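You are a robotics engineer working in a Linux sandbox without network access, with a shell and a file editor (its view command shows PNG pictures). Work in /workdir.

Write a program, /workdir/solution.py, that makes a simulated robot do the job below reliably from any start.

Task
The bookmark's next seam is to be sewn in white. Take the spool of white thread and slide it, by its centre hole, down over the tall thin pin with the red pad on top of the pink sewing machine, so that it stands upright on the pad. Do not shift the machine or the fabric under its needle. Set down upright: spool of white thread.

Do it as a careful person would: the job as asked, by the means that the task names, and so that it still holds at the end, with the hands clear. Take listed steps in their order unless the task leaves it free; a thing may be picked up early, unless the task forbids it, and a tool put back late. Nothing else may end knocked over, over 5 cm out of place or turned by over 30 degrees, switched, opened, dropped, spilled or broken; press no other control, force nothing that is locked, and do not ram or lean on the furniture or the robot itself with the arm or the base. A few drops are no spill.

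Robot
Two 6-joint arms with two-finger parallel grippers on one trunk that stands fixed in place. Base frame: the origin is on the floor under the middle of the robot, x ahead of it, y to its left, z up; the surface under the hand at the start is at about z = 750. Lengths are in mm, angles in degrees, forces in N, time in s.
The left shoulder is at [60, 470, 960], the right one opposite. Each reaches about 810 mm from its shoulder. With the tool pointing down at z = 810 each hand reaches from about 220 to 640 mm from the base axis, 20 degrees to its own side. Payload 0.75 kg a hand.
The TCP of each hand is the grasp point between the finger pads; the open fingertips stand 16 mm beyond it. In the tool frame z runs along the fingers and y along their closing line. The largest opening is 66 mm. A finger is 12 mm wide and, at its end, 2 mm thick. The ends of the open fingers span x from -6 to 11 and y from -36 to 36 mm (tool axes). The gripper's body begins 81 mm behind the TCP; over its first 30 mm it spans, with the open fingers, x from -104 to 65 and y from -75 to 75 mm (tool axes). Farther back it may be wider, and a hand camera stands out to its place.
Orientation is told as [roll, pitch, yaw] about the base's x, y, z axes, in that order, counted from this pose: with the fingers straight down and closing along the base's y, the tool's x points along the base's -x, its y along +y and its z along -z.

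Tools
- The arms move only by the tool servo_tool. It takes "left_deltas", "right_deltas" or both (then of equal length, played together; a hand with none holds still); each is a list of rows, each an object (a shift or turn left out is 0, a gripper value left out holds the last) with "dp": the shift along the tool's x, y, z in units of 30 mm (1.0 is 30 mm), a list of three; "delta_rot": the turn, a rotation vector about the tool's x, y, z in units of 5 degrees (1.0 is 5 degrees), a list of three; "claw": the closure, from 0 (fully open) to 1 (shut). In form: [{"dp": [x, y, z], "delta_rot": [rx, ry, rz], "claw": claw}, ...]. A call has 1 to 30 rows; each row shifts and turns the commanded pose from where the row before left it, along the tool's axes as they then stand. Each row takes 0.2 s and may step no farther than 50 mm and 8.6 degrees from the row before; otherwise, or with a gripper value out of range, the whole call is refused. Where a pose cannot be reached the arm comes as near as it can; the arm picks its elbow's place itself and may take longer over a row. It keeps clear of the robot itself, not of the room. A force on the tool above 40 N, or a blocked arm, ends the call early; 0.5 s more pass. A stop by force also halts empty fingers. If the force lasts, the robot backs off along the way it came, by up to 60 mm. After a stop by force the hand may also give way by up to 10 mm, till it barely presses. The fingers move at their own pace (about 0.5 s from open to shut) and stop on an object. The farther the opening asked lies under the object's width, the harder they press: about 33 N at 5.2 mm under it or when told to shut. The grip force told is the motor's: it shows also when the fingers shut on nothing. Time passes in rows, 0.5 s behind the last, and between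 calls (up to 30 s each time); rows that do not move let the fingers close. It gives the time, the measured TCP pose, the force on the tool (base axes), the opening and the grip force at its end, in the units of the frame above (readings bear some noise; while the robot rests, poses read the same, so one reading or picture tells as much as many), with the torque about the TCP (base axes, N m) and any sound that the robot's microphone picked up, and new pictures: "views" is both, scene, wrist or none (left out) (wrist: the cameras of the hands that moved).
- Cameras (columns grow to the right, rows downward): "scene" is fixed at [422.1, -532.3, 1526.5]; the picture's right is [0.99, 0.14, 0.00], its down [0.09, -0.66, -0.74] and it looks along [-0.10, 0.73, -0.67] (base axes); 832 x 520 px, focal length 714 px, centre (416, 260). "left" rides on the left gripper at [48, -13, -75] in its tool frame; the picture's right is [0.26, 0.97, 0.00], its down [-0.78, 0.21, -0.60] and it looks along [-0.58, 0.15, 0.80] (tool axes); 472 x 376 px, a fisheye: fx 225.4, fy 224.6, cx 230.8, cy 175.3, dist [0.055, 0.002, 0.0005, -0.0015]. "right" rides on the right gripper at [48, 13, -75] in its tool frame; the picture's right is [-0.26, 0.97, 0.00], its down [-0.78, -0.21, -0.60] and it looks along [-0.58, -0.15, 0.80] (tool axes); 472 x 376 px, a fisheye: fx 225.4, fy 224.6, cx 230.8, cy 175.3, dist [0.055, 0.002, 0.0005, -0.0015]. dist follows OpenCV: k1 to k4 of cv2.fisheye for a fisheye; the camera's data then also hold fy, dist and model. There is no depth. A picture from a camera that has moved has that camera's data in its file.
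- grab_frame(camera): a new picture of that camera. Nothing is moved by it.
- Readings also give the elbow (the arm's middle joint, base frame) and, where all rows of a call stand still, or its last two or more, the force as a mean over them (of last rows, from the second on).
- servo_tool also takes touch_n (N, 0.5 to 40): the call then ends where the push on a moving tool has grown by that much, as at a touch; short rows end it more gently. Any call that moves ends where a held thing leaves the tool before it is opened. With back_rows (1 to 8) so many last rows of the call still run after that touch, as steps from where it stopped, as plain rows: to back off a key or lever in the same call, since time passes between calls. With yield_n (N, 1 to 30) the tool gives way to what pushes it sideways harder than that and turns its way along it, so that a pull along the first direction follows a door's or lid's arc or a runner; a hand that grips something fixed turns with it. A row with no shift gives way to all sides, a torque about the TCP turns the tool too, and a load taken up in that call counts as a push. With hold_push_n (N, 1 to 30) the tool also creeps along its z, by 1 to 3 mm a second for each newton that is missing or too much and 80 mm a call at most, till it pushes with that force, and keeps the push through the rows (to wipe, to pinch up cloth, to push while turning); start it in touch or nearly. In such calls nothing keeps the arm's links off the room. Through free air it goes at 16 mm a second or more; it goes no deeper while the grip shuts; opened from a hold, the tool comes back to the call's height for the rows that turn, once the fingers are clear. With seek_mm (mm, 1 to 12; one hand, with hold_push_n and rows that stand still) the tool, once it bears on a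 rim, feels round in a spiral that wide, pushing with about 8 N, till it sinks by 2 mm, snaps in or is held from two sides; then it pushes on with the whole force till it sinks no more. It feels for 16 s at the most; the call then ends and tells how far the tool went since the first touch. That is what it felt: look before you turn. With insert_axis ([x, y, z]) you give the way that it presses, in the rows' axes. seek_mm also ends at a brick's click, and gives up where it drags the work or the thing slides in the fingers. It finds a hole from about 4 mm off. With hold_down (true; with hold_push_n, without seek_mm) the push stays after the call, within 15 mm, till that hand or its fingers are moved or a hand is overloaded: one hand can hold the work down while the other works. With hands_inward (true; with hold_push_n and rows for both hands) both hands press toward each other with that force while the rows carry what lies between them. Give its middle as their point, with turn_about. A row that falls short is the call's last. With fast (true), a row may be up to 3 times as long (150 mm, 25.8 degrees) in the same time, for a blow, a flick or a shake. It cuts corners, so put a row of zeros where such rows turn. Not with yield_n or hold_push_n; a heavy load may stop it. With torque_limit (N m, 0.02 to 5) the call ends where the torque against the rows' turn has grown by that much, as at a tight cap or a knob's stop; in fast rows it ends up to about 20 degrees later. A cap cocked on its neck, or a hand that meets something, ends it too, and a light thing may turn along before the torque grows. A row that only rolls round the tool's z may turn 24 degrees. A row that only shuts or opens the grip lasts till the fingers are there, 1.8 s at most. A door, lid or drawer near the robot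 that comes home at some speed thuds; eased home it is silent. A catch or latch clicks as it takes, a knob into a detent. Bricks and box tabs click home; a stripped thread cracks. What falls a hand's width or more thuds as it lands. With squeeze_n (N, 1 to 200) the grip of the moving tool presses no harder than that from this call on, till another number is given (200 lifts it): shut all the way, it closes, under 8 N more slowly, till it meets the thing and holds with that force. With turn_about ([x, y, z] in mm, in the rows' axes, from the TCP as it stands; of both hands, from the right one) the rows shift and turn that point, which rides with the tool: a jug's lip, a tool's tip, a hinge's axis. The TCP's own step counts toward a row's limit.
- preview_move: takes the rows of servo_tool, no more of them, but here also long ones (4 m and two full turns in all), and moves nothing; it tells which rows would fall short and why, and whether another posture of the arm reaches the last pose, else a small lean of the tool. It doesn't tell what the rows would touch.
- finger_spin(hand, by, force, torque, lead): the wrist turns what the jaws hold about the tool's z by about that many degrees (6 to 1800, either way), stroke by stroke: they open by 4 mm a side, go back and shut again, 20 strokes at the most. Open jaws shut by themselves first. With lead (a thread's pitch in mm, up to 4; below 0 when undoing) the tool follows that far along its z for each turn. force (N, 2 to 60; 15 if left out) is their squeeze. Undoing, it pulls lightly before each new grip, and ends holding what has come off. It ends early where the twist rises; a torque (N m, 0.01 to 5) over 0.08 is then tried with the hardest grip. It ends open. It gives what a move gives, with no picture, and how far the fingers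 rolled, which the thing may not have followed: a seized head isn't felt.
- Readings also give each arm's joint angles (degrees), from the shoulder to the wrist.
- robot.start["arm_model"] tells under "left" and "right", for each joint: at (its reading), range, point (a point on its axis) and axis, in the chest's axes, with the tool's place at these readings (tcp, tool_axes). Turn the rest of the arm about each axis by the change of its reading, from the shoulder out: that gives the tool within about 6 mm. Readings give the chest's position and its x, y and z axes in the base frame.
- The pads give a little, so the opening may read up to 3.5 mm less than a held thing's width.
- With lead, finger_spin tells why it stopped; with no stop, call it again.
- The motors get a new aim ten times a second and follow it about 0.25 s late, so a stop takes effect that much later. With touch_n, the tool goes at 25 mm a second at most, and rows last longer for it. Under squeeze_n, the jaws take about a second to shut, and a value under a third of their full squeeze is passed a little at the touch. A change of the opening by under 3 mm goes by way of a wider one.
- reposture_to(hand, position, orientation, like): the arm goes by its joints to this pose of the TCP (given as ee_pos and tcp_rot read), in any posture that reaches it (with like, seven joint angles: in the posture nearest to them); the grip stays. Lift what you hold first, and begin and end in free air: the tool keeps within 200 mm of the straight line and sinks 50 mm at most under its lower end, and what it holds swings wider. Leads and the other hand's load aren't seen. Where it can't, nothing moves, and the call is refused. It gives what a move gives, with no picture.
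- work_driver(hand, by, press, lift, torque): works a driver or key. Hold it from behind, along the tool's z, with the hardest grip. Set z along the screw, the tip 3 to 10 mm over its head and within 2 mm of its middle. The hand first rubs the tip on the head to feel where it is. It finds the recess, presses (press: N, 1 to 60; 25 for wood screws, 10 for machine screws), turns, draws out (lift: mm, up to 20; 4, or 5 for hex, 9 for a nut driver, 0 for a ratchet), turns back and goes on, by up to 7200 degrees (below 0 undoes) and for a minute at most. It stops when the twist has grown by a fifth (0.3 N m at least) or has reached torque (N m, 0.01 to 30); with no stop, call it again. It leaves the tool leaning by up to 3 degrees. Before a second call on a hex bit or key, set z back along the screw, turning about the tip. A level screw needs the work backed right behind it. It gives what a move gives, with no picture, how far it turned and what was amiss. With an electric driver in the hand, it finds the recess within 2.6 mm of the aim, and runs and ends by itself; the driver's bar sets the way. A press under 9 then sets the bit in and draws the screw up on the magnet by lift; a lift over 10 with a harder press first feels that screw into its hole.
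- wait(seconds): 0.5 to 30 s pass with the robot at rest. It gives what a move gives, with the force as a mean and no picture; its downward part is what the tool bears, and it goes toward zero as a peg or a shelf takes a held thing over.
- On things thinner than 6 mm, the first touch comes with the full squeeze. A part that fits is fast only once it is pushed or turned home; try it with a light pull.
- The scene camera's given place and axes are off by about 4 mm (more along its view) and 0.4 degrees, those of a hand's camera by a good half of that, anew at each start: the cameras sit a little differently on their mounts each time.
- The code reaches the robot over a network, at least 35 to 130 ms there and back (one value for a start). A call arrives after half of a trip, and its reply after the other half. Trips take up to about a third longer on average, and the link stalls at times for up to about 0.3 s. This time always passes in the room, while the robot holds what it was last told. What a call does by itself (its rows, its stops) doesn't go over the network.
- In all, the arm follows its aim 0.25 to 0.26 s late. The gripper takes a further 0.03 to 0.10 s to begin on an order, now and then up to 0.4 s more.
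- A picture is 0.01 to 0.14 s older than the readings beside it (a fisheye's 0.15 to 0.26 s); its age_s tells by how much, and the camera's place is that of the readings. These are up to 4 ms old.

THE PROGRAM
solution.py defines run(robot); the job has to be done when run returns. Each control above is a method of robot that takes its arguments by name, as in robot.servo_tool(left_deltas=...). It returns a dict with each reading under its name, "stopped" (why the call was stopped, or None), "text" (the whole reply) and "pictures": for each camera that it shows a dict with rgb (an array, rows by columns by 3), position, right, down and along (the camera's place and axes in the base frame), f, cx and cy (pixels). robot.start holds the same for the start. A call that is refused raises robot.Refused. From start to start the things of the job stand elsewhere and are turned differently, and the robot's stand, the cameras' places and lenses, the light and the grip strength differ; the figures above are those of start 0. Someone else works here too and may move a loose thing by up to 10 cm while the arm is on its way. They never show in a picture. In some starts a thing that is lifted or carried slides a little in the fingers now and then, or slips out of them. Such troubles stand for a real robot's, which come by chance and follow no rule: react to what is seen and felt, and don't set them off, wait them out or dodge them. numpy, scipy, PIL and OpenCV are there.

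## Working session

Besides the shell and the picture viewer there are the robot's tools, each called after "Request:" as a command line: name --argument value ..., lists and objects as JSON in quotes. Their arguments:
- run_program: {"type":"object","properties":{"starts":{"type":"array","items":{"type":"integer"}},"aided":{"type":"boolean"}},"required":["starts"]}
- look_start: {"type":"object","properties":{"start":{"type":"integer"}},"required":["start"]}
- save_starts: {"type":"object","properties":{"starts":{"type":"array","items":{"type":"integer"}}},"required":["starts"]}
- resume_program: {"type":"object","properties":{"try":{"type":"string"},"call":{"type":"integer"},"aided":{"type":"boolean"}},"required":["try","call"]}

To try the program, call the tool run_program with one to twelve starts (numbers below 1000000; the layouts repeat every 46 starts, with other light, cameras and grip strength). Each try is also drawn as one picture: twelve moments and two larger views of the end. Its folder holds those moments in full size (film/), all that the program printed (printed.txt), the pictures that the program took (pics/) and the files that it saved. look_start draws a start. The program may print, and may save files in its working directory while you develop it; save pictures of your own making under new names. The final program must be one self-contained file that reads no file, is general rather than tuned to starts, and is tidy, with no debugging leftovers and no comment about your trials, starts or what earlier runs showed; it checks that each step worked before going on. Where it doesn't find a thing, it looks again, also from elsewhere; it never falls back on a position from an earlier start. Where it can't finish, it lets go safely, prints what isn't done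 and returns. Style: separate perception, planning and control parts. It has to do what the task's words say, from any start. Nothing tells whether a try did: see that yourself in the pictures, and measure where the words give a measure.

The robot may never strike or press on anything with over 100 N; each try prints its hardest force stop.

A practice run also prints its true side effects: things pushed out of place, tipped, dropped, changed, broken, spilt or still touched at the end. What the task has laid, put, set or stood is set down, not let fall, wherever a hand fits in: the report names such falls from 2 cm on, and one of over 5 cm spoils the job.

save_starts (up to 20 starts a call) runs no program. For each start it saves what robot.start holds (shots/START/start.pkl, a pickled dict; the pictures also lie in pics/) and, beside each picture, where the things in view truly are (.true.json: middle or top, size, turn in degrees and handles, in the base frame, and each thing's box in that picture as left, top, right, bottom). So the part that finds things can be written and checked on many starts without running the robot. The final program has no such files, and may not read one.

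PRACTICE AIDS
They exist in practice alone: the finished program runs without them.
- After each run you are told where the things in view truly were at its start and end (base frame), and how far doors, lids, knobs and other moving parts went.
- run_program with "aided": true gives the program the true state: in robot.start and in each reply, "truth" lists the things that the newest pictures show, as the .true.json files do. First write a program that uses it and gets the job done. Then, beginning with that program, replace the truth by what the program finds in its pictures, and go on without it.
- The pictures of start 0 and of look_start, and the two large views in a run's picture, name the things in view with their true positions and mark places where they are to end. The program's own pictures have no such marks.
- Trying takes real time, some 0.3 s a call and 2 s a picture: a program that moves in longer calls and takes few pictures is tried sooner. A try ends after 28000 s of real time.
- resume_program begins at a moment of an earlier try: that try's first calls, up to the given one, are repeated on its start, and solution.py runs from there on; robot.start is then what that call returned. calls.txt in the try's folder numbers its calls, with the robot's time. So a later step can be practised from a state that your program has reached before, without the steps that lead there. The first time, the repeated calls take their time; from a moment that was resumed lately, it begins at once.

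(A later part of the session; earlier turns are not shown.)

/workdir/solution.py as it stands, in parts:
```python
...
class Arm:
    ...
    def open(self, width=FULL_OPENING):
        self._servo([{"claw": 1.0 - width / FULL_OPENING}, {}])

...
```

```bash
cd /workdir; sed -n 620,1200p solution.py
```

```text
    level = swing(pin.axis, UP)
    return Rod(level @ (spool.foot - pin.at(PIN_LENGTH)), level @ spool.axis)


def beside_tip(pin, offset):
    """The inverse of from_tip."""
    lean = swing(UP, pin.axis)
    return Rod(pin.at(PIN_LENGTH) + lean @ offset.foot, lean @ offset.axis)


def sight_doubt(view, rod, depth, lean):
    """Covariance for what one camera tells badly: distance, and lean along its line of sight."""
    sight = rod.at(20.0) - view.eye
    cov = spread(0.15 / view.pixels_per_mm(rod.foot), 0.25, sight, depth * np.linalg.norm(sight))
    level = unit(sight[:2])
    about_middle = np.r_[-20.0 * level, 0.0, level]
    return cov + np.radians(lean) ** 2 * np.outer(about_middle, about_middle)


def offset_seen(view, pin, spool):
    """from_tip, with the covariance that the two fits leave."""
    offset = from_tip(pin, spool)
    offset.cov = sight_doubt(view, spool, 0.025, 2.0)
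    for rod, moved in ((pin, lambda r: from_tip(r, spool)), (spool, lambda r: from_tip(pin, r))):
        slope = np.array([offset.change_to(moved(rod.changed(d))) for d in 1e-4 * np.eye(5)]).T / 1e-4
        offset.cov = offset.cov + slope @ rod.cov @ slope.T
    return offset


def merge(a, b):
    gain = a.cov @ np.linalg.inv(a.cov + b.cov)
    merged = a.changed(gain @ a.change_to(b))
    merged.cov = a.cov - gain @ a.cov
    return merged


def mismatch(a, b):
    gap = a.change_to(b)
    return float(gap @ np.linalg.solve(a.cov + b.cov, gap))


def track(view, outline_of, guess, doubts, hidden=None, good=0.45):
    """Fit near the guess, with ever wider doubts until the outline fits well."""
    best = None
    for doubt in doubts:
        rod = fit(view, outline_of, Rod(guess.foot, guess.axis, doubt), hidden)
        if best is None or rod.quality > best.quality + 0.03:
            best = rod
        if best.quality > good:
            break
    return best


def find_held_spool(view, guess, tcp, closing, usual):
    """The spool between the fingers; it may have slid, or turned about the line between the pads."""
    spool = fit(view, spool_outline, Rod(guess.foot, guess.axis, spread(1.2, 2.0)))
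    if spool.quality > 0.88 * usual:
        return spool
    turns = [Rotation.from_rotvec(angle * closing, degrees=True).as_matrix()
             for angle in (0, 8, -8, 16, -16, 24, -24, 34, -34, 46, -46)]
    poses = [Rod(tcp + r @ (guess.foot - tcp), r @ guess.axis, spread([3.0, 3.0, 5.0], 4.0)) for r in turns]
    slid = max((fit(view, spool_outline, pose, samples=700) for pose in poses), key=lambda rod: rod.quality)
    if slid.quality < spool.quality + 0.03:
        return spool
    return fit(view, spool_outline, Rod(slid.foot, slid.axis, spread(1.5, 3.0)))


def second_sight(view, pin, offset):
    """The offset as another camera has it, sought around the offset known so far."""
    guess = beside_tip(pin, offset)
    guess.cov = 1.5 * offset.cov + sight_doubt(view, guess, 0.015, 1.5) + spread(0.5, 0.5)
    spool = fit(view, spool_outline, guess)
    seen = offset_seen(view, pin, spool)
    seen.quality = spool.quality if mismatch(offset, seen) < 30.0 else 0.0
    return seen


class PinGauge:
    """Measures the spool against the pin in each camera and merges the results."""

    def __init__(self, expected, scene_pin):
        self.expected = expected
        self.pins = {} if scene_pin is None else {"scene": scene_pin}
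        self.pushed = np.zeros(3)       # how far the fixed camera has the pad off its place of rest

    def _pin(self, name, view, spool, doubt):
        """The pin in this camera, sought afresh around where the camera has had it."""
        hidden = behind(spool, view.eye) if spool is not None else None
        if name in self.pins:
            known = self.pins[name]
            pin = fit(view, pin_outline, Rod(known.foot, known.axis, doubt), hidden)
            if pin.quality > 0.28:
                return pin
        pin = find_pin(view, self.expected, hidden)
        if pin is not None:
            self.pins.setdefault(name, pin)
        return pin

    def _other_pins(self, views, offset):
        """(view, pin) for those of the cameras at rest that show the pin."""
        found, self.pushed = [], np.zeros(3)
        for name, view in views.items():
            rest = self.pins.get(name)
            doubt = spread(0.6 if offset.foot[2] > 0.0 else 1.2, 0.25)
            pin = self._pin(name, view, rest and beside_tip(rest, offset), doubt)
            if pin is not None:
                found.append((view, pin))
                if rest is not None and view.dist is None and pin.quality > 0.5:
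                    self.pushed = view.at_height(view.project(pin.foot), rest.foot[2]) - rest.foot
        return found

    def measure(self, hand_view, spool, other_views):
        """The pose from the pin's tip of the spool that the hand's camera shows, or None."""
        pin = self._pin("hand", hand_view, spool, spread(2.5, 1.2))
        if pin is None:
            return None
        offset = offset_seen(hand_view, pin, spool)
        others = self._other_pins(other_views, offset)
        if others and offset.foot[2] > -3.0:
            # From up here the hand's camera sees little of the pad: a clear side view tells the distance better.
            doubt = spread([0.0, 0.0, 2.5], 0.0, pin.at(PIN_LENGTH) - hand_view.eye, 5.0)
            loose = Rod(offset.foot, offset.axis, offset.cov + doubt)
            sights = [second_sight(*other, loose) for other in others]
            best = int(np.argmax([seen.quality for seen in sights]))
            if sights[best].quality > 0.42:
                offset = merge(loose, sights[best])
                del others[best]
        for other in others:
            seen = second_sight(*other, offset)
            if seen.quality > 0.25:
                offset = merge(offset, seen)
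        axis = self.pins["hand"].axis
        self.pins["hand"] = Rod(spool.foot - swing(UP, axis) @ offset.foot - PIN_LENGTH * axis, axis)
        if offset.foot[2] < 0.0:
            # The spool on the pin can rock the machine: measure from where the pin belongs.
            offset.foot = offset.foot + self.pushed * (1.0 - 0.7 / max(np.linalg.norm(self.pushed), 0.7))
        return offset


# ----------------------------------------------------------------------------
# Planning: kinematics and clearances
# ----------------------------------------------------------------------------

TOOL_DOWN = np.diag([-1.0, 1.0, -1.0])
WRIST_TO_TOOL = np.array([[0.0, 0.0, 1.0], [0.0, 1.0, 0.0], [-1.0, 0.0, 0.0]])
FULL_OPENING = 66.0
WAIST, SHOULDER, ELBOW, FOREARM_ROLL, WRIST_PITCH, WRIST_ROLL = range(6)


def tool_rotation(roll_pitch_yaw):
    return Rotation.from_euler("xyz", roll_pitch_yaw, degrees=True).as_matrix() @ TOOL_DOWN


def leaning_tool(lean, azimuth):
    """Fingers closing level, raised by `lean` from straight down, pointing to `azimuth`."""
    return tool_rotation([0.0, -lean, azimuth])


class Kinematics:
    """One arm of six joints."""
    READ = [0, 1, 3, 4, 5, 6]

    def __init__(self, name, start):
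        model = start["arm_model"][name]
        point = np.array(model["point"], float) + start["chest position"]
        self.shoulder = point[1]
        upper = point[3] - point[1]
        self.upper = np.linalg.norm(upper)
        self.fore = np.linalg.norm(point[5] - point[3])
        self.hand = np.linalg.norm(np.add(model["tcp"], start["chest position"]) - point[5])
        self.bend = np.degrees(np.arccos(upper[2] / self.upper))
        self.bend = self.bend * np.sign(upper @ heading(model["at"][0] * model["axis"][0][2])) - model["at"][1]
        mirror = model["axis"][0][2]
        self.sign = np.array([mirror, 1, 1, mirror, 1, mirror], float)
        self.limits = np.array(model["range"], float)[self.READ]
        self.camera_side = 13.0 * mirror

    def from_readings(self, angles):
        return np.array(angles, float)[self.READ] * self.sign

    def to_readings(self, q):
        angles = np.zeros(7)
        angles[self.READ] = q * self.sign
        return angles.tolist()

    def _chain(self, q):
        waist = turn("z", q[0])
        elbow = self.shoulder + waist @ turn("y", q[1] + self.bend)[:, 2] * self.upper
        forearm = waist @ turn("y", q[1] + q[2] - 90.0)
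        wrist = elbow + forearm[:, 0] * self.fore
        rotation = forearm @ turn("x", q[3]) @ turn("y", q[4]) @ turn("x", q[5]) @ WRIST_TO_TOOL
        return elbow, wrist, rotation

    def pose(self, q):
        _, wrist, rotation = self._chain(q)
        return wrist + self.hand * rotation[:, 2], rotation

    def solve(self, position, rotation, slack=8.0):
        """Joints for a pose (elbow up, forearm not flipped), or None if out of reach."""
        wrist = position - self.hand * rotation[:, 2] - self.shoulder
        reach = np.linalg.norm(wrist)
        if not 150.0 < reach < self.upper + self.fore - slack:
            return None
        rise = np.degrees(np.arcsin(wrist[2] / reach))
        at_shoulder, at_wrist = (np.degrees(np.arccos((a * a + reach ** 2 - b * b) / (2 * a * reach)))
                                 for a, b in ((self.upper, self.fore), (self.fore, self.upper)))
        shoulder = 90.0 - rise - at_shoulder - self.bend
        elbow = 90.0 - rise + at_wrist - shoulder
        forearm = turn("z", bearing(wrist)) @ turn("y", shoulder + elbow - 90.0)
        rest = forearm.T @ rotation @ WRIST_TO_TOOL.T
        pitch = np.degrees(np.arccos(np.clip(rest[0, 0], -1, 1)))
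        roll = np.degrees(np.arctan2(rest[1, 0], -rest[2, 0]))
        if abs(roll) > 90.0:
            roll, pitch = wrap(roll + 180.0), -pitch
        last = (turn("x", roll) @ turn("y", pitch)).T @ rest
        q = np.array([bearing(wrist), shoulder, elbow, roll, pitch,
                      np.degrees(np.arctan2(last[2, 1], last[1, 1]))])
        return q if np.all((q > self.limits[:, 0] + 5) & (q < self.limits[:, 1] - 5)) else None

    def jacobian(self, q, point):
        """Shift of a point that rides on the tool (mm) and turn of the tool, per degree of each joint."""
        position, rotation = self.pose(q)
        local = rotation.T @ (point - position)
        columns = []
        for step in 0.01 * np.eye(6):
            p, r = self.pose(q + step)
            spin = Rotation.from_matrix(r @ rotation.T).as_rotvec(degrees=True)
            columns.append(np.r_[p + r @ local - point, spin] / 0.01)
        return np.array(columns).T

    def solve_near(self, q, position, rotation):
        """Joints near q for a pose; gives up some yaw rather than whirl the wrist."""
        weights = np.diag([1.0, 1.0, 1.0, 3.0, 3.0, 0.5])
        stay = np.diag([0.01, 0.01, 0.01, 0.15, 0.01, 0.05])
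        first = q = np.array(q, float)
        for _ in range(12):
            p, r = self.pose(q)
            error = np.r_[position - p, Rotation.from_matrix(rotation @ r.T).as_rotvec(degrees=True)]
            step = np.linalg.lstsq(np.r_[weights @ self.jacobian(q, p), stay],
                                   np.r_[weights @ error, stay @ (first - q)], rcond=None)[0]
            q = np.clip(q + step * min(1.0, 12.0 / max(np.abs(step).max(), 1e-9)),
                        self.limits[:, 0] + 3, self.limits[:, 1] - 3)
            q[ELBOW] = max(q[ELBOW], self.bend + 8.0)
            if np.abs(step).max() < 0.005:
                break
        return q

    def balls(self, q, opening=FULL_OPENING):
        """Centres and radii of balls that cover the hand and the arm."""
        elbow, wrist, rotation = self._chain(q)
        half = opening / 2
        hand = [(52, self.camera_side, -82, 17), (-82, 0, -103, 34), (-45, 0, -130, 24),
                (0, 0, -130, 38), (0, 0, -165, 34)]
        for s in (-1, 1):
            hand += [(2, s * (half + 1), 9, 9), (2, s * (half + 3), -8, 13), (2, s * (half + 7), -28, 20),
                     (0, s * (half + 8), -55, 28), (0, s * 55, -94, 27), (0, s * 22, -94, 29)]
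        if opening < 35.0:
            hand.append((8, 0, 7, 22))      # the spool
        hand = np.array(hand, float)
        steps = np.linspace(0, 1, 8)[:, None]
        links = np.r_[wrist + steps * (elbow - wrist), elbow + steps[1:6] * (self.shoulder - elbow)]
        centres = wrist + self.hand * rotation[:, 2] + hand[:, :3] @ rotation.T
        return np.r_[centres, links], np.r_[hand[:, 3], np.full(len(links), 38.0)]


# ----------------------------------------------------------------------------
# Planning: grasps, the watching hand's place and routes
# ----------------------------------------------------------------------------

GRIP_HEIGHT = 26.0          # of the TCP above a standing spool's foot
CARRY_Z = TABLE_Z + PAD_ABOVE_TABLE + PIN_LENGTH + GRIP_HEIGHT + 45.0
LOOK_BACK = 115.0           # from where the hand first looks at the spool, along the fingers
BLIND_GAP = 45.0            # the clearance wanted where the hand moves by its readings alone
PLATFORM = (np.array([-260.0, -615.0, 765.0]), np.array([176.0, 615.0, 836.0]))
MACHINE = (np.array([-105.0, -52.0, -219.0]), np.array([135.0, 68.0, 0.0]))
MACHINE_POSTS = (np.array([-48.0, -6.0, 0.0]), np.array([6.0, 6.0, PIN_LENGTH]))


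def box_distance(points, box):
    return np.linalg.norm(np.maximum(np.maximum(box[0] - points, points - box[1]), 0.0), axis=-1)


def ball_gap(a, b):
    return float((np.linalg.norm(a[0][:, None] - b[0], axis=-1) - a[1][:, None] - b[1]).min())


@dataclass
class Room:
    """What the arms must keep clear of."""
    pad: np.ndarray
    heading: float

    def clearance(self, balls):
        centres, radii = balls
        local = (centres - self.pad) @ turn("z", self.heading)
        distance = np.min([box_distance(centres, PLATFORM), box_distance(local, MACHINE),
                           box_distance(local, MACHINE_POSTS), centres[:, 2] - TABLE_Z + 15.0], axis=0)
        return float((distance - radii).min())

    def hides(self, eye, points):
        """Which of the points are in the machine or behind it, seen from the eye."""
        way = points[:, None] + np.linspace(0.0, 1.0, 40)[:, None] * (eye - points)[:, None]
        return (box_distance((way - self.pad) @ turn("z", self.heading), MACHINE) == 0.0).any(1)


def facing(kin, point):
    return bearing(point - kin.shoulder)


def around_shoulder(kin, inward, radius, z, lean):
    """Joints for a hand that is swung by `inward` degrees toward the robot's middle."""
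    azimuth = -inward * np.sign(kin.shoulder[1])
    place = np.r_[kin.shoulder[:2], z] + radius * heading(azimuth)
    return kin.solve(place, leaning_tool(lean, azimuth))


def parked(kin):
    """Drawn back on its own side, well above the table."""
    return around_shoulder(kin, 20.0, 290.0, kin.shoulder[2] + 160.0, 20.0)


def plan_parking(kin, room, eye):
    """Like parked, but where the arm hides least of the pin and of the table before the machine from the eye."""
    table = np.array(list(product((-210.0, -140.0, -70.0, 0.0, 70.0), (130.0, 190.0, 250.0, 310.0), [-200.0])))
    rays = unit(room.pad + np.r_[np.zeros((10, 3)), table] @ turn("z", room.heading).T - eye)
    options = []
    for inward, radius in product(np.arange(0.0, 56.0, 5.0), (290.0, 230.0)):
        q = around_shoulder(kin, inward, radius, kin.shoulder[2] + 160.0, 20.0)
        if q is not None:
            centres, radii = kin.balls(q)
            gap = np.linalg.norm(np.cross(rays[:, None], centres - eye), axis=-1) - radii
            hidden = np.clip(1.0 - gap.min(1) / 40.0, 0.0, 1.0).mean()
            options.append((hidden + 0.0005 * abs(inward - 20.0) - 0.0001 * radius, q))
    return cheapest(options)[1]


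def lookouts(kin, room):
    """Joints from which the hand's camera overlooks the table, each as low as is safe."""
    for inward, radius in ((55.0, 430.0), (30.0, 380.0), (70.0, 520.0), (5.0, 340.0)):
        for z in (940.0, 1000.0, 1090.0) if room is not None else (1110.0,):
            q = around_shoulder(kin, inward, radius, z, 5.0 + max(z - 940.0, 0.0) / 5.0)
            if q is not None and (room is None or room.clearance(kin.balls(q)) > 50.0):
                yield q
                break


def over_pin(kin, room, lean, height, back=0.0):
    azimuth = facing(kin, room.pad)
    return kin.solve(room.pad + height * UP - back * heading(azimuth), leaning_tool(lean, azimuth))


def holding_pose(grip, spool, azimuth):
    """The tool's pose that gives the spool, held as `grip` in the tool's frame, that upright or lying pose."""
    rotation = leaning_tool(holding_lean(grip, spool), azimuth)
    rotation = swing(rotation @ grip.axis, spool.axis) @ rotation
    return spool.foot - rotation @ grip.foot, rotation


def holding_lean(grip, spool):
    return grip_lean(grip) - (90.0 if spool.lies() else 0.0)


def grip_lean(grip):
    """The lean of the hand at which the held spool is upright."""
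    return float(np.degrees(np.arctan2(-grip.axis[0], -grip.axis[2])))


def fingertip_height(grip):
    """How high the fingers end above the held spool's foot."""
    return float(min((np.array([x, 0.0, 16.0]) - grip.foot) @ grip.axis for x in (-6.0, 11.0)))


def fits_on_pin(grip):
    """Whether the spool is held so that the hand stays clear of the pin and the machine."""
    return 36.0 < grip_lean(grip) < 66.0 and 0.0 < fingertip_height(grip) < 26.0


def plan_staging(kin, room, grip):
    """Joints that hold the spool just short of the pin, or None if it can't be put on as it is held."""
    if not fits_on_pin(grip):
        return None
    azimuth = facing(kin, room.pad)
    above = room.pad + (PIN_LENGTH + 22.0) * UP
    if kin.solve(*holding_pose(grip, Rod(above), azimuth), slack=3.0) is None:
        return None
    return kin.solve(*holding_pose(grip, Rod(above + 6.0 * UP - 55.0 * heading(azimuth)), azimuth))


def creeping_step(kin, q, point, sideways, drop):
    """The change of joints that lowers a point by the shoulder and steers it by the waist and the wrist."""
    jacobian = kin.jacobian(q, point)
    change = np.zeros(6)
    change[SHOULDER] = drop / -jacobian[2, SHOULDER]
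    steering = jacobian[:2, [WAIST, WRIST_PITCH]]
    change[[WAIST, WRIST_PITCH]] = np.linalg.solve(steering.T @ steering + 0.05 * np.eye(2),
                                                   steering.T @ (sideways - jacobian[:2] @ change))
    return change


def axis_for_descent(kin, q, foot, place):
    """The spool's axis, at that place from the pin's tip, from which creeping down the pin brings it upright."""
    jacobian = kin.jacobian(q, foot)[:, [WAIST, SHOULDER, WRIST_PITCH]]
    change = np.linalg.solve(jacobian[:3], (10.0 - PIN_LENGTH) * UP - place)
    return Rotation.from_rotvec(-jacobian[3:] @ change, degrees=True).apply(UP)


def shifted_joints(kin, q, foot, offset, wanted):
    """Joints near q that take the held spool from one pose by the pin's tip to another."""
    jacobian = kin.jacobian(q, foot)
    change = np.r_[wanted.foot - offset.foot, np.degrees(np.cross(offset.axis, wanted.axis))[:2], 0.0]
    weighted = jacobian.T * np.array([1.0, 1.0, 1.0, 1.0, 1.0, 0.01])
    return q + np.linalg.solve(weighted @ jacobian + 1e-3 * np.eye(6), weighted @ change)


@dataclass
class Grasp:
    hand: str
    lean: float
    azimuth: float
    opening: float
    roll: float = 0.0       # about a lying spool's axis

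    def rolled(self):
        return Rotation.from_rotvec(self.roll * heading(self.azimuth), degrees=True).as_matrix()

    def rotation(self):
        return self.rolled() @ leaning_tool(self.lean, self.azimuth)

    def oriented(self, spool):
        """A lying spool with that end as its foot which will be down when the hand has raised it."""
        if spool.lies() and spool.axis @ heading(self.azimuth) < 0.0:
            return Rod(spool.at(SPOOL_HEIGHT), -spool.axis, quality=spool.quality)
        return spool

    def position(self, spool, back=0.0):
        """Where the TCP grips the spool, or stands `back` short of that."""
        point = self.oriented(spool).at(GRIP_HEIGHT)
        if spool.lies():
            point = point + (7.0 + 0.15 * abs(self.roll)) * self.rolled() @ UP
        return point - back * self.rotation()[:, 2] + 0.15 * back * UP


def grasp_cost(kin, room, grasp, spool, least_gap=10.0):
    """How awkward a grasp is; infinite where it is out of reach or too near to something."""
    places = [grasp.position(spool, back) for back in (0.0, 60.0, LOOK_BACK)] + [grasp.position(spool) + 60 * UP]
    gaps = []
    for place in places:
        q = kin.solve(place, grasp.rotation(), slack=14.0)
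        if q is None:
            return np.inf
        gaps.append(room.clearance(kin.balls(q, grasp.opening)))
        if gaps[-1] < least_gap:
            return np.inf
    wrist = places[0] - kin.hand * grasp.rotation()[:, 2]
    swerve = abs(wrap(grasp.azimuth - facing(kin, wrist)))
    tightness = max(24.0 - min(gaps), 0.0) / 4.0 + max(BLIND_GAP - gaps[2], 0.0) / 25.0
    return (swerve / (25.0 if grasp.lean > 40.0 else 100.0) + tightness
            + max(np.linalg.norm(wrist - kin.shoulder) - 560.0, 0.0) / 30.0 + (FULL_OPENING - grasp.opening) / 20.0)


def cheapest(options):
    """Of (cost, choice) pairs the best that is possible, else (inf, None)."""
    return min((o for o in options if np.isfinite(o[0])), key=lambda o: o[0], default=(np.inf, None))


def side_grasps(kins, room, spool):
    """(cost, grasp) for the grasps of a standing spool with which the same hand reaches over the pin."""
    for hand, kin in kins.items():
        for lean in (45.0, 50.0, 55.0):
            q = over_pin(kin, room, lean, PIN_LENGTH + GRIP_HEIGHT + 25.0)
            if q is None:
                continue
            stretch = max(65.0 - q[ELBOW], 0.0) / 10.0 + abs(lean - 50.0) / 8.0
            for swerve in np.arange(-90.0, 91.0, 10.0):
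                for opening in (FULL_OPENING, 48.0):
                    grasp = Grasp(hand, lean, facing(kin, spool.foot) + swerve, opening)
                    yield stretch + grasp_cost(kin, room, grasp, spool), grasp


def relay_grasps(kins, room, spool):
    """(cost, grasp) for grasps that serve to take the spool to a better spot, and if they can to stand it up."""
    if spool.lies():
        leans, rolls = (-48.0, -40.0, -32.0, -15.0, 0.0, 15.0), (0.0, -25.0, 25.0)
        azimuths = bearing(spool.axis) + np.array([0.0, 180.0])
    else:
        leans, rolls, azimuths = (-15.0, 0.0, 15.0, 30.0, 45.0), (0.0,), np.arange(-180.0, 180.0, 15.0)
    for grasp in starmap(Grasp, product(kins, leans, azimuths, (FULL_OPENING, 48.0, 38.0), rolls)):
        makeshift = 4.0 * (spool.lies() and grasp.lean > -30.0) + 0.1 * abs(grasp.roll)
        yield grasp_cost(kins[grasp.hand], room, grasp, spool, least_gap=-4.0) + makeshift, grasp


def plan_grasp(kins, room, spool, failed):
    """A grasp from the side that does for the whole job if there is one, else any; unlike those that failed."""
    def untried(options):
        for cost, grasp in options:
            turns = [abs(wrap(grasp.azimuth - old.azimuth)) for old in failed if old.hand == grasp.hand]
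            yield cost + sum(3.0 if angle < 25.0 else 0.8 for angle in turns), grasp

    cost, grasp = (np.inf, None) if spool.lies() else cheapest(untried(side_grasps(kins, room, spool)))
    return grasp if cost < 5.5 else cheapest(untried(relay_grasps(kins, room, spool)))[1] or grasp


def spots_for_relay(kins, room):
    """(cost, spot) for places on the table before the machine from which a side grasp is easy."""
    for along, front in product((-60.0, -15.0, 30.0, 75.0), (135.0, 165.0, 195.0)):
        spot = room.pad + turn("z", room.heading) @ [along, front, 0.0]
        spot[2] = TABLE_Z
        yield cheapest(side_grasps(kins, room, Rod(spot)))[0], spot


def plan_setting_down(kin, room, grip, spots):
    """Joints above the best of the (cost, spot) at which this hand can stand the spool, or else lay it; or None."""
    options = []
    for (cost, spot), azimuth in product(spots, np.arange(-180.0, 180.0, 15.0)):
        laid = Rod(spot + FLANGE_RADIUS * UP - SPOOL_HEIGHT / 2 * heading(azimuth), heading(azimuth))
        raising = 10.0 + grasp_cost(kin, room, Grasp("", -40.0, azimuth, FULL_OPENING), laid)
        for spool, later in ((Rod(spot), 0.0), (laid, raising)):
            q = kin.solve(*holding_pose(grip, Rod(spool.foot + 35.0 * UP, spool.axis), azimuth))
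            if q is not None:
                grasp = Grasp("", holding_lean(grip, spool), azimuth, 48.0)
                options.append((cost + later + grasp_cost(kin, room, grasp, spool, least_gap=5.0), q))
    return cheapest(options)[1]


def plan_watch(kin, room, holder, lean):
    """Joints at which the free hand's camera sees the pin from near, clear of the holding arm."""
    heights = (GRIP_HEIGHT, GRIP_HEIGHT + PIN_LENGTH + 25.0)
    busy = [holder.balls(q, 40.0) for h in heights for back in (0.0, 50.0)
            if (q := over_pin(holder, room, lean, h, back)) is not None]
    for back in np.arange(55.0, 260.0, 8.0):
        for watch_lean in (52.0, 58.0, 64.0):
            rise = 0.17 * back + 0.9 * (watch_lean - 52.0) + 50.0
            q = over_pin(kin, room, watch_lean, rise, back)
            if q is None:
                continue
            balls = kin.balls(q)
            if room.clearance(balls) > 22.0 and all(ball_gap(balls, b) > 22.0 for b in busy):
                return q
    return None


def raised(kin, q):
    """The same hand at carrying height, drawn in as far as that needs."""
    position, rotation = kin.pose(q)
    inward = -heading(q[WAIST])
    for draw in (0.0, 40.0, 80.0, 120.0, 180.0):
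        place = np.r_[position[:2], max(position[2], CARRY_Z)] + draw * inward
        if kin.solve(place, rotation) is not None:
            for part in (0.25, 0.5, 0.75, 1.0):
                q = kin.solve_near(q, position + part * (place - position), rotation)
            return q
    return parked(kin)


def way_out(kin, room, q, opening):
    """A short straight step of the hand: up, or aslant where it is low and tight against something."""
    position, rotation = kin.pose(q)
    if room is None or position[2] > room.pad[2]:
        return 55.0 * UP

    def freedom(step):
        return sum(min(room.clearance(kin.balls(kin.solve_near(q, position + part * step, rotation), opening)), 5.0)
                   for part in (0.2, 0.5, 1.0)) + 0.05 * step[2]

    front = heading(room.heading + 90.0)
    return max((55.0 * unit(UP + slant * front) for slant in (0.0, 0.5, -0.5, 3.0, -3.0)), key=freedom)


def plan_route(kin, room, start, goal, other, opening):
    """Joint waypoints from start to goal that keep best clear of the room and the other arm."""
    def clearance(q):
        balls = kin.balls(q, opening)
        return min(room.clearance(balls), ball_gap(balls, other))

    ends = [(kin.pose(q)[0], clearance(q) - 3.0) for q in (start, goal)]

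    def shortfall(q):
        place = kin.pose(q)[0]
        return min(BLIND_GAP, *(gap + 0.15 * np.linalg.norm(place - end) for end, gap in ends)) - clearance(q)

    def worst(route):
```

```bash
cd /workdir; sed -n 1200,1770p solution.py
```

```text
    def worst(route):
        return max(0.0, *(shortfall(a + t * (b - a)) for a, b in zip([start] + route, route)
                          for t in np.linspace(0, 1, 3 + int(np.abs(b - a).max() / 3))))

    if worst([goal]) == 0.0:
        return [goal]
    up, down = raised(kin, start), raised(kin, goal)
    routes = [[goal], [up, goal], [down, goal], [up, down, goal], [up, parked(kin), goal],
              [up, parked(kin), down, goal]]
    return min(routes, key=lambda route: worst(route) + 0.5 * len(route))


# ----------------------------------------------------------------------------
# Control: one arm
# ----------------------------------------------------------------------------

class Stopped(Exception):
    """A move ended early, or not where it should."""


class OutOfReach(Stopped):
    """A move was not begun, as the arm could not follow it."""


class Arm:
    """Moves an arm joint by joint, allowing for each joint's friction."""

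    def __init__(self, robot, name):
        self.robot, self.name = robot, name
        self.kin = Kinematics(name, robot.start)
        # A joint's reading less its aim, after it has turned forward (row 0) and back (row 1).
        self.lag = np.array([[-0.15, 0.3, -0.3, -0.4, -0.2, -0.3], [0.15, 2.5, 0.9, 0.4, 0.6, 0.3]])
        self._read(robot.start)
        self.aim = self.joints.copy()       # the joints of the commanded pose
        self.aim_known = False

    def _read(self, reply):
        self.joints = self.kin.from_readings(reply[self.name + "_joint angles"])
        self.position = np.array(reply[self.name + "_ee_pos"], float)
        self.rotation = tool_rotation(reply[self.name + "_tcp_rot"])
        self.opening = reply[self.name + "_gripper_width"]

    def _lose_aim(self, reason):
        self.aim, self.aim_known = self.joints.copy(), False
        raise Stopped(reason)

    def _finish(self, reply):
        self._read(reply)
        if reply["stopped"] or "out of reach" in reply["text"]:
            self._lose_aim(reply["stopped"] or f"the {self.name} arm fell short")

    def _servo(self, rows, **options):
        self._finish(self.robot.servo_tool(**{self.name + "_deltas": rows}, **options))

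    def balls(self):
        return self.kin.balls(self.joints, self.opening)

    def view(self):
        return View(self.robot.grab_frame(camera=self.name)["pictures"][self.name])

    def reposture(self, route):
        """Go through joint waypoints by absolute orders, after which the aim is known exactly."""
        for q in route:
            position, rotation = self.kin.pose(q)
            angles = Rotation.from_matrix(rotation @ TOOL_DOWN).as_euler("xyz", degrees=True)
            try:
                reply = self.robot.reposture_to(hand=self.name, position=position.tolist(),
                                                orientation=angles.tolist(), like=self.kin.to_readings(q))
            except self.robot.Refused:
                self.follow([q])
            else:
                self.aim, self.aim_known = q.copy(), True
                self._finish(reply)

    def _rows(self, aims, step):
        """(row, aim after it) for leading the aim through joint waypoints, about `step` mm a row."""
        position, rotation = self.kin.pose(self.aim)
        for a, b in zip([self.aim] + aims, aims):
            way = [self.kin.pose(a + t * (b - a)) for t in np.linspace(0, 1, 9)]
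            length = max(np.linalg.norm(p1 - p0) for (p0, _), (p1, _) in zip(way, way[1:])) * 8
            spin = max(Rotation.from_matrix(r0.T @ r1).magnitude() for (_, r0), (_, r1) in zip(way, way[1:])) * 8
            count = int(max(length / step, np.degrees(spin) / 7.0, np.abs(b - a).max() / 9.0)) + 1
            for t in np.arange(1, count + 1) / count:
                p, r = self.kin.pose(a + t * (b - a))
                twist = Rotation.from_matrix(rotation.T @ r).as_rotvec(degrees=True)
                shift = rotation.T @ (p - position)
                yield {"dp": (shift / 30.0).tolist(), "delta_rot": (twist / 5.0).tolist()}, a + t * (b - a)
                position, rotation = p, r
        yield {}, aims[-1].copy()

    def follow(self, aims, step=22.0, preview=True):
        """Lead the aim through joint waypoints, and check that the arm has followed."""
        steps = list(self._rows(aims, step))
        for first in range(0, len(steps), 30):
            rows, passed = (list(part) for part in zip(*steps[first:first + 30]))
            if preview and "fall short" in self.robot.preview_move(**{self.name + "_deltas": rows})["text"]:
                raise OutOfReach(f"the {self.name} arm can't go that way")
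            self.aim = passed[-1]
            self._servo(rows)
        if np.any(np.abs(self.joints - self.aim) > [4.0, 7.0, 6.0, 40.0, 8.0, 40.0]):
            self._lose_aim(f"the {self.name} arm has strayed")

    def _lag_toward(self, change, otherwise):
        return np.where(np.abs(change) < 0.06, otherwise, np.where(change > 0, self.lag[0], self.lag[1]))

    def go(self, route, step=22.0):
        """Bring the joints' readings through the waypoints, and learn the friction's lag from it."""
        aims, lag = [], self.joints - self.aim
        for before, q in zip([self.joints] + route, route):
            old, lag = lag, self._lag_toward(q - before, lag)
            if np.abs(lag - old).max() > 0.5:
                aims.append(before - lag + 0.15 * (lag - old))      # takes up the slack first
            aims.append(q - lag)
        self.follow(aims, step)
        moved = self.joints - before
        for j in np.nonzero(np.abs(moved) > 0.35)[0]:
            row = int(moved[j] < 0)
            self.lag[row, j] += 0.6 * np.clip(self.joints[j] - self.aim[j] - self.lag[row, j], -0.6, 0.6)

    def reach(self, position, rotation, step=12.0):
        """A short, nearly straight move of the TCP."""
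        start = self.kin.pose(self.joints)[0]
        count = int(np.linalg.norm(position - start) / 30.0) + 1
        route, q = [], self.joints
        for part in np.arange(1, count + 1) / count:
            q = self.kin.solve_near(q, start + part * (position - start), rotation)
            route.append(q)
        self.go(route, step)

    def creep(self, point, sideways, drop):
        """A fine step of a point on the tool: down by the shoulder, sideways by the waist and the wrist."""
        aim = self.aim + creeping_step(self.kin, self.joints, point, sideways, drop)
        if drop > 0.0:
            aim[SHOULDER] = max(aim[SHOULDER], self.joints[SHOULDER] - 0.45)
        self.follow([aim], preview=False)

    def push(self):
        """About how hard (N) the shoulder presses the hand down, its own friction included."""
        return 10.0 * (self.aim[SHOULDER] - self.joints[SHOULDER] + 0.3)

    def relax(self):
        """Leave every joint where it is, held by its friction alone."""
        self.follow([self.joints - self.lag.mean(0)], preview=False)

    def open(self, width=FULL_OPENING):
        self._servo([{"claw": 1.0 - width / FULL_OPENING}, {}])

    def shut(self, force):
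        self._servo([{"claw": 1.0}, {}, {}], squeeze_n=force)


# ----------------------------------------------------------------------------
# Control: the spool in the hand, and threading it onto the pin
# ----------------------------------------------------------------------------

FIRM_GRIP, LIGHT_GRIP = 30.0, 5.0       # N


class Setback(Exception):
    """A step did not work out."""


def close_in(arm, grasp, spool):
    """Bring the open fingers round the spool, step by step and by sight; gives the spool as last seen."""
    spool = grasp.oriented(spool)
    if spool.lies():
        grasp = replace(grasp, azimuth=bearing(spool.axis))
    for back in (70.0, 35.0, 0.0, 0.0, 0.0):
        if np.linalg.norm(grasp.position(spool) - arm.position) < 2.5:
            break
        arm.reach(grasp.position(spool, back), grasp.rotation())
        view = arm.view()
        sight = spool.foot - view.eye
        doubts = [spread(shift, lean, sight, shift + 1.0) for shift, lean in ((2.0, 2.0), (5.0, 3.0), (9.0, 3.0))]
        spool = track(view, spool_outline, spool, doubts)
        if spool.quality < 0.35:
            raise Setback("the spool is no longer where it was")
    if np.linalg.norm(grasp.position(spool) - arm.position) > 7.0:
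        raise Setback("the hand did not reach the spool")
    return spool


class Hold:
    """The spool in a hand: its pose in the tool's frame, kept up to date by that hand's camera."""

    def __init__(self, arm, spool):
        self.arm = arm
        self.grip = spool.within(arm.position, arm.rotation)
        self.usual_quality = spool.quality
        self.seen = True        # whether the last look showed it clearly
        self.lifted_at = arm.joints
        self.friction = 0.0     # the most that the arm has pushed while creeping down through free air

    def spool(self):
        return self.grip.placed(self.arm.position, self.arm.rotation)

    def felt(self):
        return 17.0 < self.arm.opening < 31.0

    def lift(self):
        self.arm.shut(FIRM_GRIP)
        if not self.felt():
            raise Setback("the grip missed the spool")
        self.arm.reach(self.arm.position + 40.0 * UP, self.arm.rotation)
        self.lifted_at = self.arm.joints

    def look(self):
        """Check the grip; gives the picture and the spool in it."""
        if not self.felt():
            raise Setback("the spool is not in the hand")
        arm, view = self.arm, self.arm.view()
        spool = find_held_spool(view, self.spool(), arm.position, arm.rotation[:, 1], self.usual_quality)
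        self.seen = spool.quality > 0.3
        if self.seen:
            self.grip = spool.within(arm.position, arm.rotation)
        return view, spool

    def creep(self, error, drop, free=False):
        """A fine step down that also works off a sideways error; `free` where nothing can be touched yet."""
        self.arm.creep(self.spool().foot, 0.6 * np.clip(error, -3.0, 3.0), drop)
        if free:
            self.friction = max(self.friction, min(self.arm.push(), 5.0))

    def load(self):
        """About how hard (N) the spool bears on something while it creeps down."""
        return self.arm.push() - self.friction

    def lower_to_table(self):
        start = self.spool().foot
        for _ in range(45):
            foot = self.spool().foot
            self.creep((start - foot)[:2], 2.5 if self.load() < 0.5 else 1.3, free=start[2] - foot[2] < 12.0)
            if self.load() > 4.5:
                return
            if foot[2] < TABLE_Z - 25.0:
                break
        raise Setback("the spool did not meet the table")

    def release(self):
        """Let go where the spool stands and draw the fingers out."""
        arm = self.arm
        arm.relax()
        arm.open(46.0)
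        arm.reach(arm.position - 45.0 * arm.rotation[:, 2] + 8.0 * UP, arm.rotation, step=8.0)


class Threading:
    """Brings the held spool's hole over the pin and slides it down to the pad."""
    HOVER = 20.0        # over the pin's tip, where the spool's lean is set
    TARGETS = [(0.0, 0.0)] * 2 + [radius * heading(angle)[:2] for radius, angle in (
        (2.0, 0), (2.0, 180), (2.0, 90), (2.0, 270), (3.5, 45), (3.5, 225), (3.5, 135), (3.5, 315))]

    def __init__(self, hold, gauge, other_views):
        self.hold, self.arm, self.gauge, self.other_views = hold, hold.arm, gauge, other_views
        self.tip = None             # where the arm's readings have the pin's tip
        self.levelling = None       # the turn from the spool's read axis to its seen one

    def measure(self):
        """The spool's pose from the pin's tip, as the cameras see it."""
        view, spool = self.hold.look()
        offset = self.gauge.measure(view, spool, self.other_views()) if self.hold.seen else None
        if offset is None:
            raise Setback("the spool and the pin are not both in sight")
        spool = self.hold.spool()
        self.tip, self.levelling = spool.foot - offset.foot, swing(spool.axis, offset.axis)
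        return offset

    def offset(self):
        """The same pose, by the arm's readings since the last look."""
        spool = self.hold.spool()
        return Rod(spool.foot - self.tip, self.levelling @ spool.axis)

    def height(self):
        return self.offset().foot[2]

    def lean_error(self, offset):
        wanted = axis_for_descent(self.arm.kin, self.arm.joints, self.hold.spool().foot, offset.foot)
        return np.degrees(np.linalg.norm(offset.axis - wanted))

    def approach(self):
        """Bring the spool roughly over the pin, at the right lean."""
        kin = self.arm.kin
        for attempt in range(6):
            offset = self.measure()
            if not fits_on_pin(self.hold.grip):
                raise Setback("the spool has slid in the fingers")
            if (np.linalg.norm(offset.foot[:2]) < 6.0 and 10.0 < offset.foot[2] < 28.0
                    and self.lean_error(offset) < 1.5 + 0.3 * attempt):
                return
            foot = self.hold.spool().foot
            wanted = Rod(self.HOVER * UP, axis_for_descent(kin, self.arm.joints, foot, self.HOVER * UP))
            self.arm.go([shifted_joints(kin, self.arm.joints, foot, offset, wanted)], step=8.0)
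        raise Setback("the spool did not come to rest over the pin")

    def error(self, target):
        """The sideways way to the target, of the middle of as much of the hole as the pin fills."""
        return target - self.offset().at(max(-self.height(), 0.0) / 2)[:2]

    def steer(self, target, drop):
        self.hold.creep(self.error(target), drop, free=self.height() > 8.0)

    def come_down(self, target):
        """Come down to just above the tip."""
        for _ in range(25):
            height = self.height()
            if (height < 7.5 and np.linalg.norm(self.error(target)) < 1.0) or self.hold.load() > 4.5:
                break
            self.steer(target, min(2.5, height - 5.0) if height > 6.0 else 0.0)

    def enter(self, target):
        """Feel for the hole; whether the pin is in it."""
        for _ in range(30):
            if self.height() < -6.0 or self.hold.load() > 4.5:
                break
            lined_up = np.linalg.norm(self.error(target)) < 0.9
            self.steer(target, 1.3 if lined_up or not -2.0 < self.height() < 4.0 else 0.0)
        offset = self.measure()
        return offset.foot[2] < -4.0 and np.linalg.norm(offset.foot[:2]) < 5.0

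    def sink(self, goal):
        """Slide down the pin to that height, or until the spool bears on something."""
        for _ in range(30):
            near_pad = self.height() < 3.5 - PIN_LENGTH
            if self.height() < goal or self.hold.load() > (2.5 if near_pad else 5.0):
                break
            self.steer(np.zeros(2), 2.5 if self.hold.load() < 0.0 and not near_pad else 1.3)

    def slide_down(self):
        """Lower the spool to the pad in a light grip, in which the pin can right it; whether it got there."""
        self.arm.shut(LIGHT_GRIP)
        self.sink(-18.0)
        self.measure()
        self.sink(-PIN_LENGTH - 4.0)
        self.hold.look()
        return self.height() < 16.0 - PIN_LENGTH

    def lift_off(self):
        self.arm.relax()
        self.arm.shut(FIRM_GRIP)
        self.arm.reach(self.arm.position + max(self.HOVER - self.height(), 0.0) * UP, self.arm.rotation, step=5.0)

    def run(self):
        for target in np.array(self.TARGETS):
            self.approach()
            self.come_down(target)
            if self.lean_error(self.measure()) < 3.5 and self.enter(target) and self.slide_down():
                return
            self.lift_off()
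        raise Setback("the pin did not go into the hole")


# ----------------------------------------------------------------------------
# Control: the job
# ----------------------------------------------------------------------------

ROUNDS = 14


class GiveUp(Exception):
    """The job can't be finished."""


class Job:
    def __init__(self, robot):
        self.robot = robot
        self.arms = {name: Arm(robot, name) for name in ("left", "right")}
        self.kins = {name: arm.kin for name, arm in self.arms.items()}
        self.parking = {name: parked(kin) for name, kin in self.kins.items()}
        self.room = None
        self.scene_pin = None       # the pin as the fixed camera has it
        self.first_scene = None     # that camera's picture with both arms parked
        self.hold = None
        self.failures = []          # (grasp, place of the spool) of the picks that did not work
        self.seated = False

    def scene(self):
        return View(self.robot.grab_frame(camera="scene")["pictures"]["scene"])

    def other(self, arm):
        return next(a for a in self.arms.values() if a is not arm)

    def route(self, arm, goal):
        if self.room is None:
            return [goal]
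        return plan_route(arm.kin, self.room, arm.joints, goal, self.other(arm).balls(), arm.opening)

    def travel(self, arm, goal):
        if arm.aim_known:
            with suppress(OutOfReach):
                return arm.go(self.route(arm, goal))
        arm.reposture(self.route(arm, goal))

    def park(self, arm):
        if not arm.aim_known or np.abs(arm.joints - self.parking[arm.name]).max() > 4.0:
            self.travel(arm, self.parking[arm.name])

    def overviews(self):
        """Pictures of the table, from ever more places."""
        yield self.scene()
        for arm in self.arms.values():
            if self.hold is None or self.hold.arm is not arm:
                yield arm.view()
                for q in lookouts(arm.kin, self.room):
                    self.travel(arm, q)
                    yield arm.view()
                    yield self.scene()
                self.park(arm)

    def spot_machine(self, view):
        """Take the machine's place from this picture, if it shows the pin clearly or where another one did."""
        pin = find_pin(view)
        if pin is None:
            return False
        confirmed = self.room is not None and np.linalg.norm(pin.foot - self.room.pad) < 70.0
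        if pin.quality < (0.38 if confirmed else 0.47):
            return False
        self.room = Room(pin.foot, machine_heading(view, pin))
        self.scene_pin = pin if view.dist is None else None
        return True

    def survey(self):
        """Find the machine, and park the arms so that they leave it and the table in view."""
        first = View(self.robot.start["pictures"]["scene"])
        if not self.spot_machine(first):
            for arm in self.arms.values():
                self.park(arm)
            if not any(self.spot_machine(view) for view in self.overviews()):
                raise GiveUp("the spool pin was not found")
        self.parking = {name: plan_parking(kin, self.room, first.eye) for name, kin in self.kins.items()}
        for arm in self.arms.values():
            self.park(arm)
        self.first_scene = self.scene()
        self.spot_machine(self.first_scene)

    def follow_machine(self, view):
        """Notice if the machine has been moved."""
        pin = find_pin(view)
        if pin is not None and np.linalg.norm(pin.foot - self.room.pad) > 8.0:
            self.spot_machine(view)

    def search_spool(self):
        for view in self.overviews():
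            spool = find_spool(view, self.room.hides, self.first_scene)
            if spool is not None:
                return spool
        raise GiveUp("the spool of white thread was not found")

    def pick(self, spool):
        """Close in on the spool by sight, grip it and lift it."""
        failed = [grasp for grasp, place in self.failures if np.linalg.norm(place - spool.at(SPOOL_HEIGHT / 2)) < 20.0]
        grasp = plan_grasp(self.kins, self.room, spool, failed)
        if grasp is None:
            raise GiveUp("the spool is out of reach")
        self.failures.append((grasp, spool.at(SPOOL_HEIGHT / 2)))
        arm = self.arms[grasp.hand]
        self.park(self.other(arm))
        arm.open(grasp.opening)
        self.travel(arm, arm.kin.solve(grasp.position(spool, LOOK_BACK), grasp.rotation()))
        view = arm.view()
        spool = find_spool_near(view, spool)
        if spool is None:
            raise Setback("the spool is no longer where it was")
        self.hold = Hold(arm, close_in(arm, grasp, spool))
        self.hold.lift()
        self.failures.pop()

    def set_down(self):
        """Set the spool on a free spot from which it can be gripped well, or else put it back as it was."""
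        hold, arm = self.hold, self.hold.arm
        self.park(arm)
        hold.look()
        view = self.scene()
        spots = [(cost + 20.0 * clutter(view, spot), spot) for cost, spot in spots_for_relay(self.kins, self.room)]
        above = plan_setting_down(arm.kin, self.room, hold.grip, spots) if hold.seen else None
        self.travel(arm, hold.lifted_at if above is None else above)
        if above is not None and 8.0 < np.degrees(np.arccos(hold.look()[1].axis[2])) < 75.0:
            raise Setback("the spool has slid in the fingers")
        hold.lower_to_table()
        self.hold = None
        hold.release()
        self.park(arm)

    def put_on_pin(self, staging):
        hold, arm, watcher = self.hold, self.hold.arm, self.other(self.hold.arm)
        self.travel(arm, staging)
        if find_pin(hold.look()[0], self.room.pad) is None:
            raise Setback("the pin is not where it was")
        post = plan_watch(watcher.kin, self.room, arm.kin, grip_lean(hold.grip))
        if post is not None:
            self.travel(watcher, post)
        threading = Threading(hold, PinGauge(self.room.pad, self.scene_pin),
                              lambda: {"watch": watcher.view(), "scene": self.scene()})
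        threading.run()
        self.hold = None
        hold.release()
        self.seated = spool_on_pad(arm.view(), threading.tip - PIN_LENGTH * UP)
        self.park(watcher)
        self.park(arm)

    def regroup(self):
        """Draw both arms up and back, with the spool if it is still held."""
        if self.hold is not None and self.hold.felt():
            self.hold.arm.shut(FIRM_GRIP)
        if self.hold is not None and not self.hold.felt():
            self.hold = None
        for arm in sorted(self.arms.values(), key=lambda a: self.hold is not None and a is self.hold.arm):
            if arm.position[2] < CARRY_Z:
                with suppress(OutOfReach):
                    step = way_out(arm.kin, self.room, arm.joints, arm.opening)
                    arm.reach(arm.position + step, arm.rotation, step=8.0)
            self.park(arm)

    def advance(self):
        """Do the next step, as things stand."""
        if self.hold is None:
            view = self.scene()
            if self.scene_pin is not None and spool_on_pad(view, self.scene_pin.foot):
                self.seated = True
                return
            self.follow_machine(view)
            self.pick(self.search_spool())
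        self.hold.look()
        self.follow_machine(self.scene())
        staging = plan_staging(self.hold.arm.kin, self.room, self.hold.grip) if self.hold.seen else None
        if staging is None:
            self.set_down()
        else:
            self.put_on_pin(staging)

    def do(self):
        troubled = surveyed = False
        for _ in range(ROUNDS):
            try:
                if troubled:
                    self.regroup()
                    troubled = False
                if not surveyed:
                    self.survey()
                    surveyed = True
                if not self.seated:
                    self.advance()
                if self.seated:
                    return
            except (Setback, Stopped) as trouble:
                print("Trying again:", trouble)
                troubled = True
        raise GiveUp("too many attempts failed")

    def let_go(self):
        """After giving up: stand the spool on the table if it is held, and draw the arms back."""
        for _ in range(3):
            try:
                self.regroup()
                if self.hold is not None:
                    self.set_down()
                return
            except (Setback, Stopped) as trouble:
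                print("While letting go:", trouble)


def run(robot):
    job = Job(robot)
    try:
        job.do()
        print("Done: the spool of white thread stands on the pad, over the pin.")
    except GiveUp as reason:
        job.let_go()
        print("Not done: the spool of white thread is not on the pin, as", reason)
```

```bash
cd /workdir; python - <<'E'
import ast,re,collections
src=open('solution.py').read()
t=ast.parse(src)
names=collections.Counter()
for n in ast.walk(t):
    if isinstance(n,ast.Name) and isinstance(n.ctx,ast.Load): names[n.id]+=1
    if isinstance(n,ast.Attribute) and isinstance(n.ctx,ast.Load): names[n.attr]+=1
defs=set()
for n in ast.walk(t):
    if isinstance(n,(ast.FunctionDef,ast.ClassDef)): defs.add(n.name)
    if isinstance(n,ast.Name) and isinstance(n.ctx,ast.Store): defs.add(n.id)
    if isinstance(n,ast.Attribute) and isinstance(n.ctx,ast.Store): defs.add(n.attr)
    if isinstance(n,ast.alias): defs.add((n.asname or n.name))
    if isinstance(n,ast.arg): defs.add(n.arg)
print('unused',[d for d in sorted(defs) if names[d]==0])
print('max line',max(map(len,src.splitlines())))
print(re.findall(r'open\(.*|truth.*',src))
E
md5sum solution.py; cp solution.py old/final_a.py
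```

```text
unused ['FOREARM_ROLL', 'WRIST_ROLL', '_', '__init__', 'full_weight']
max line 119
['open(self, width=FULL_OPENING):', 'open(46.0)', 'open(grasp.opening)']
432ddc90babcaf07cd5c9bd1c3da18d9  solution.py
```

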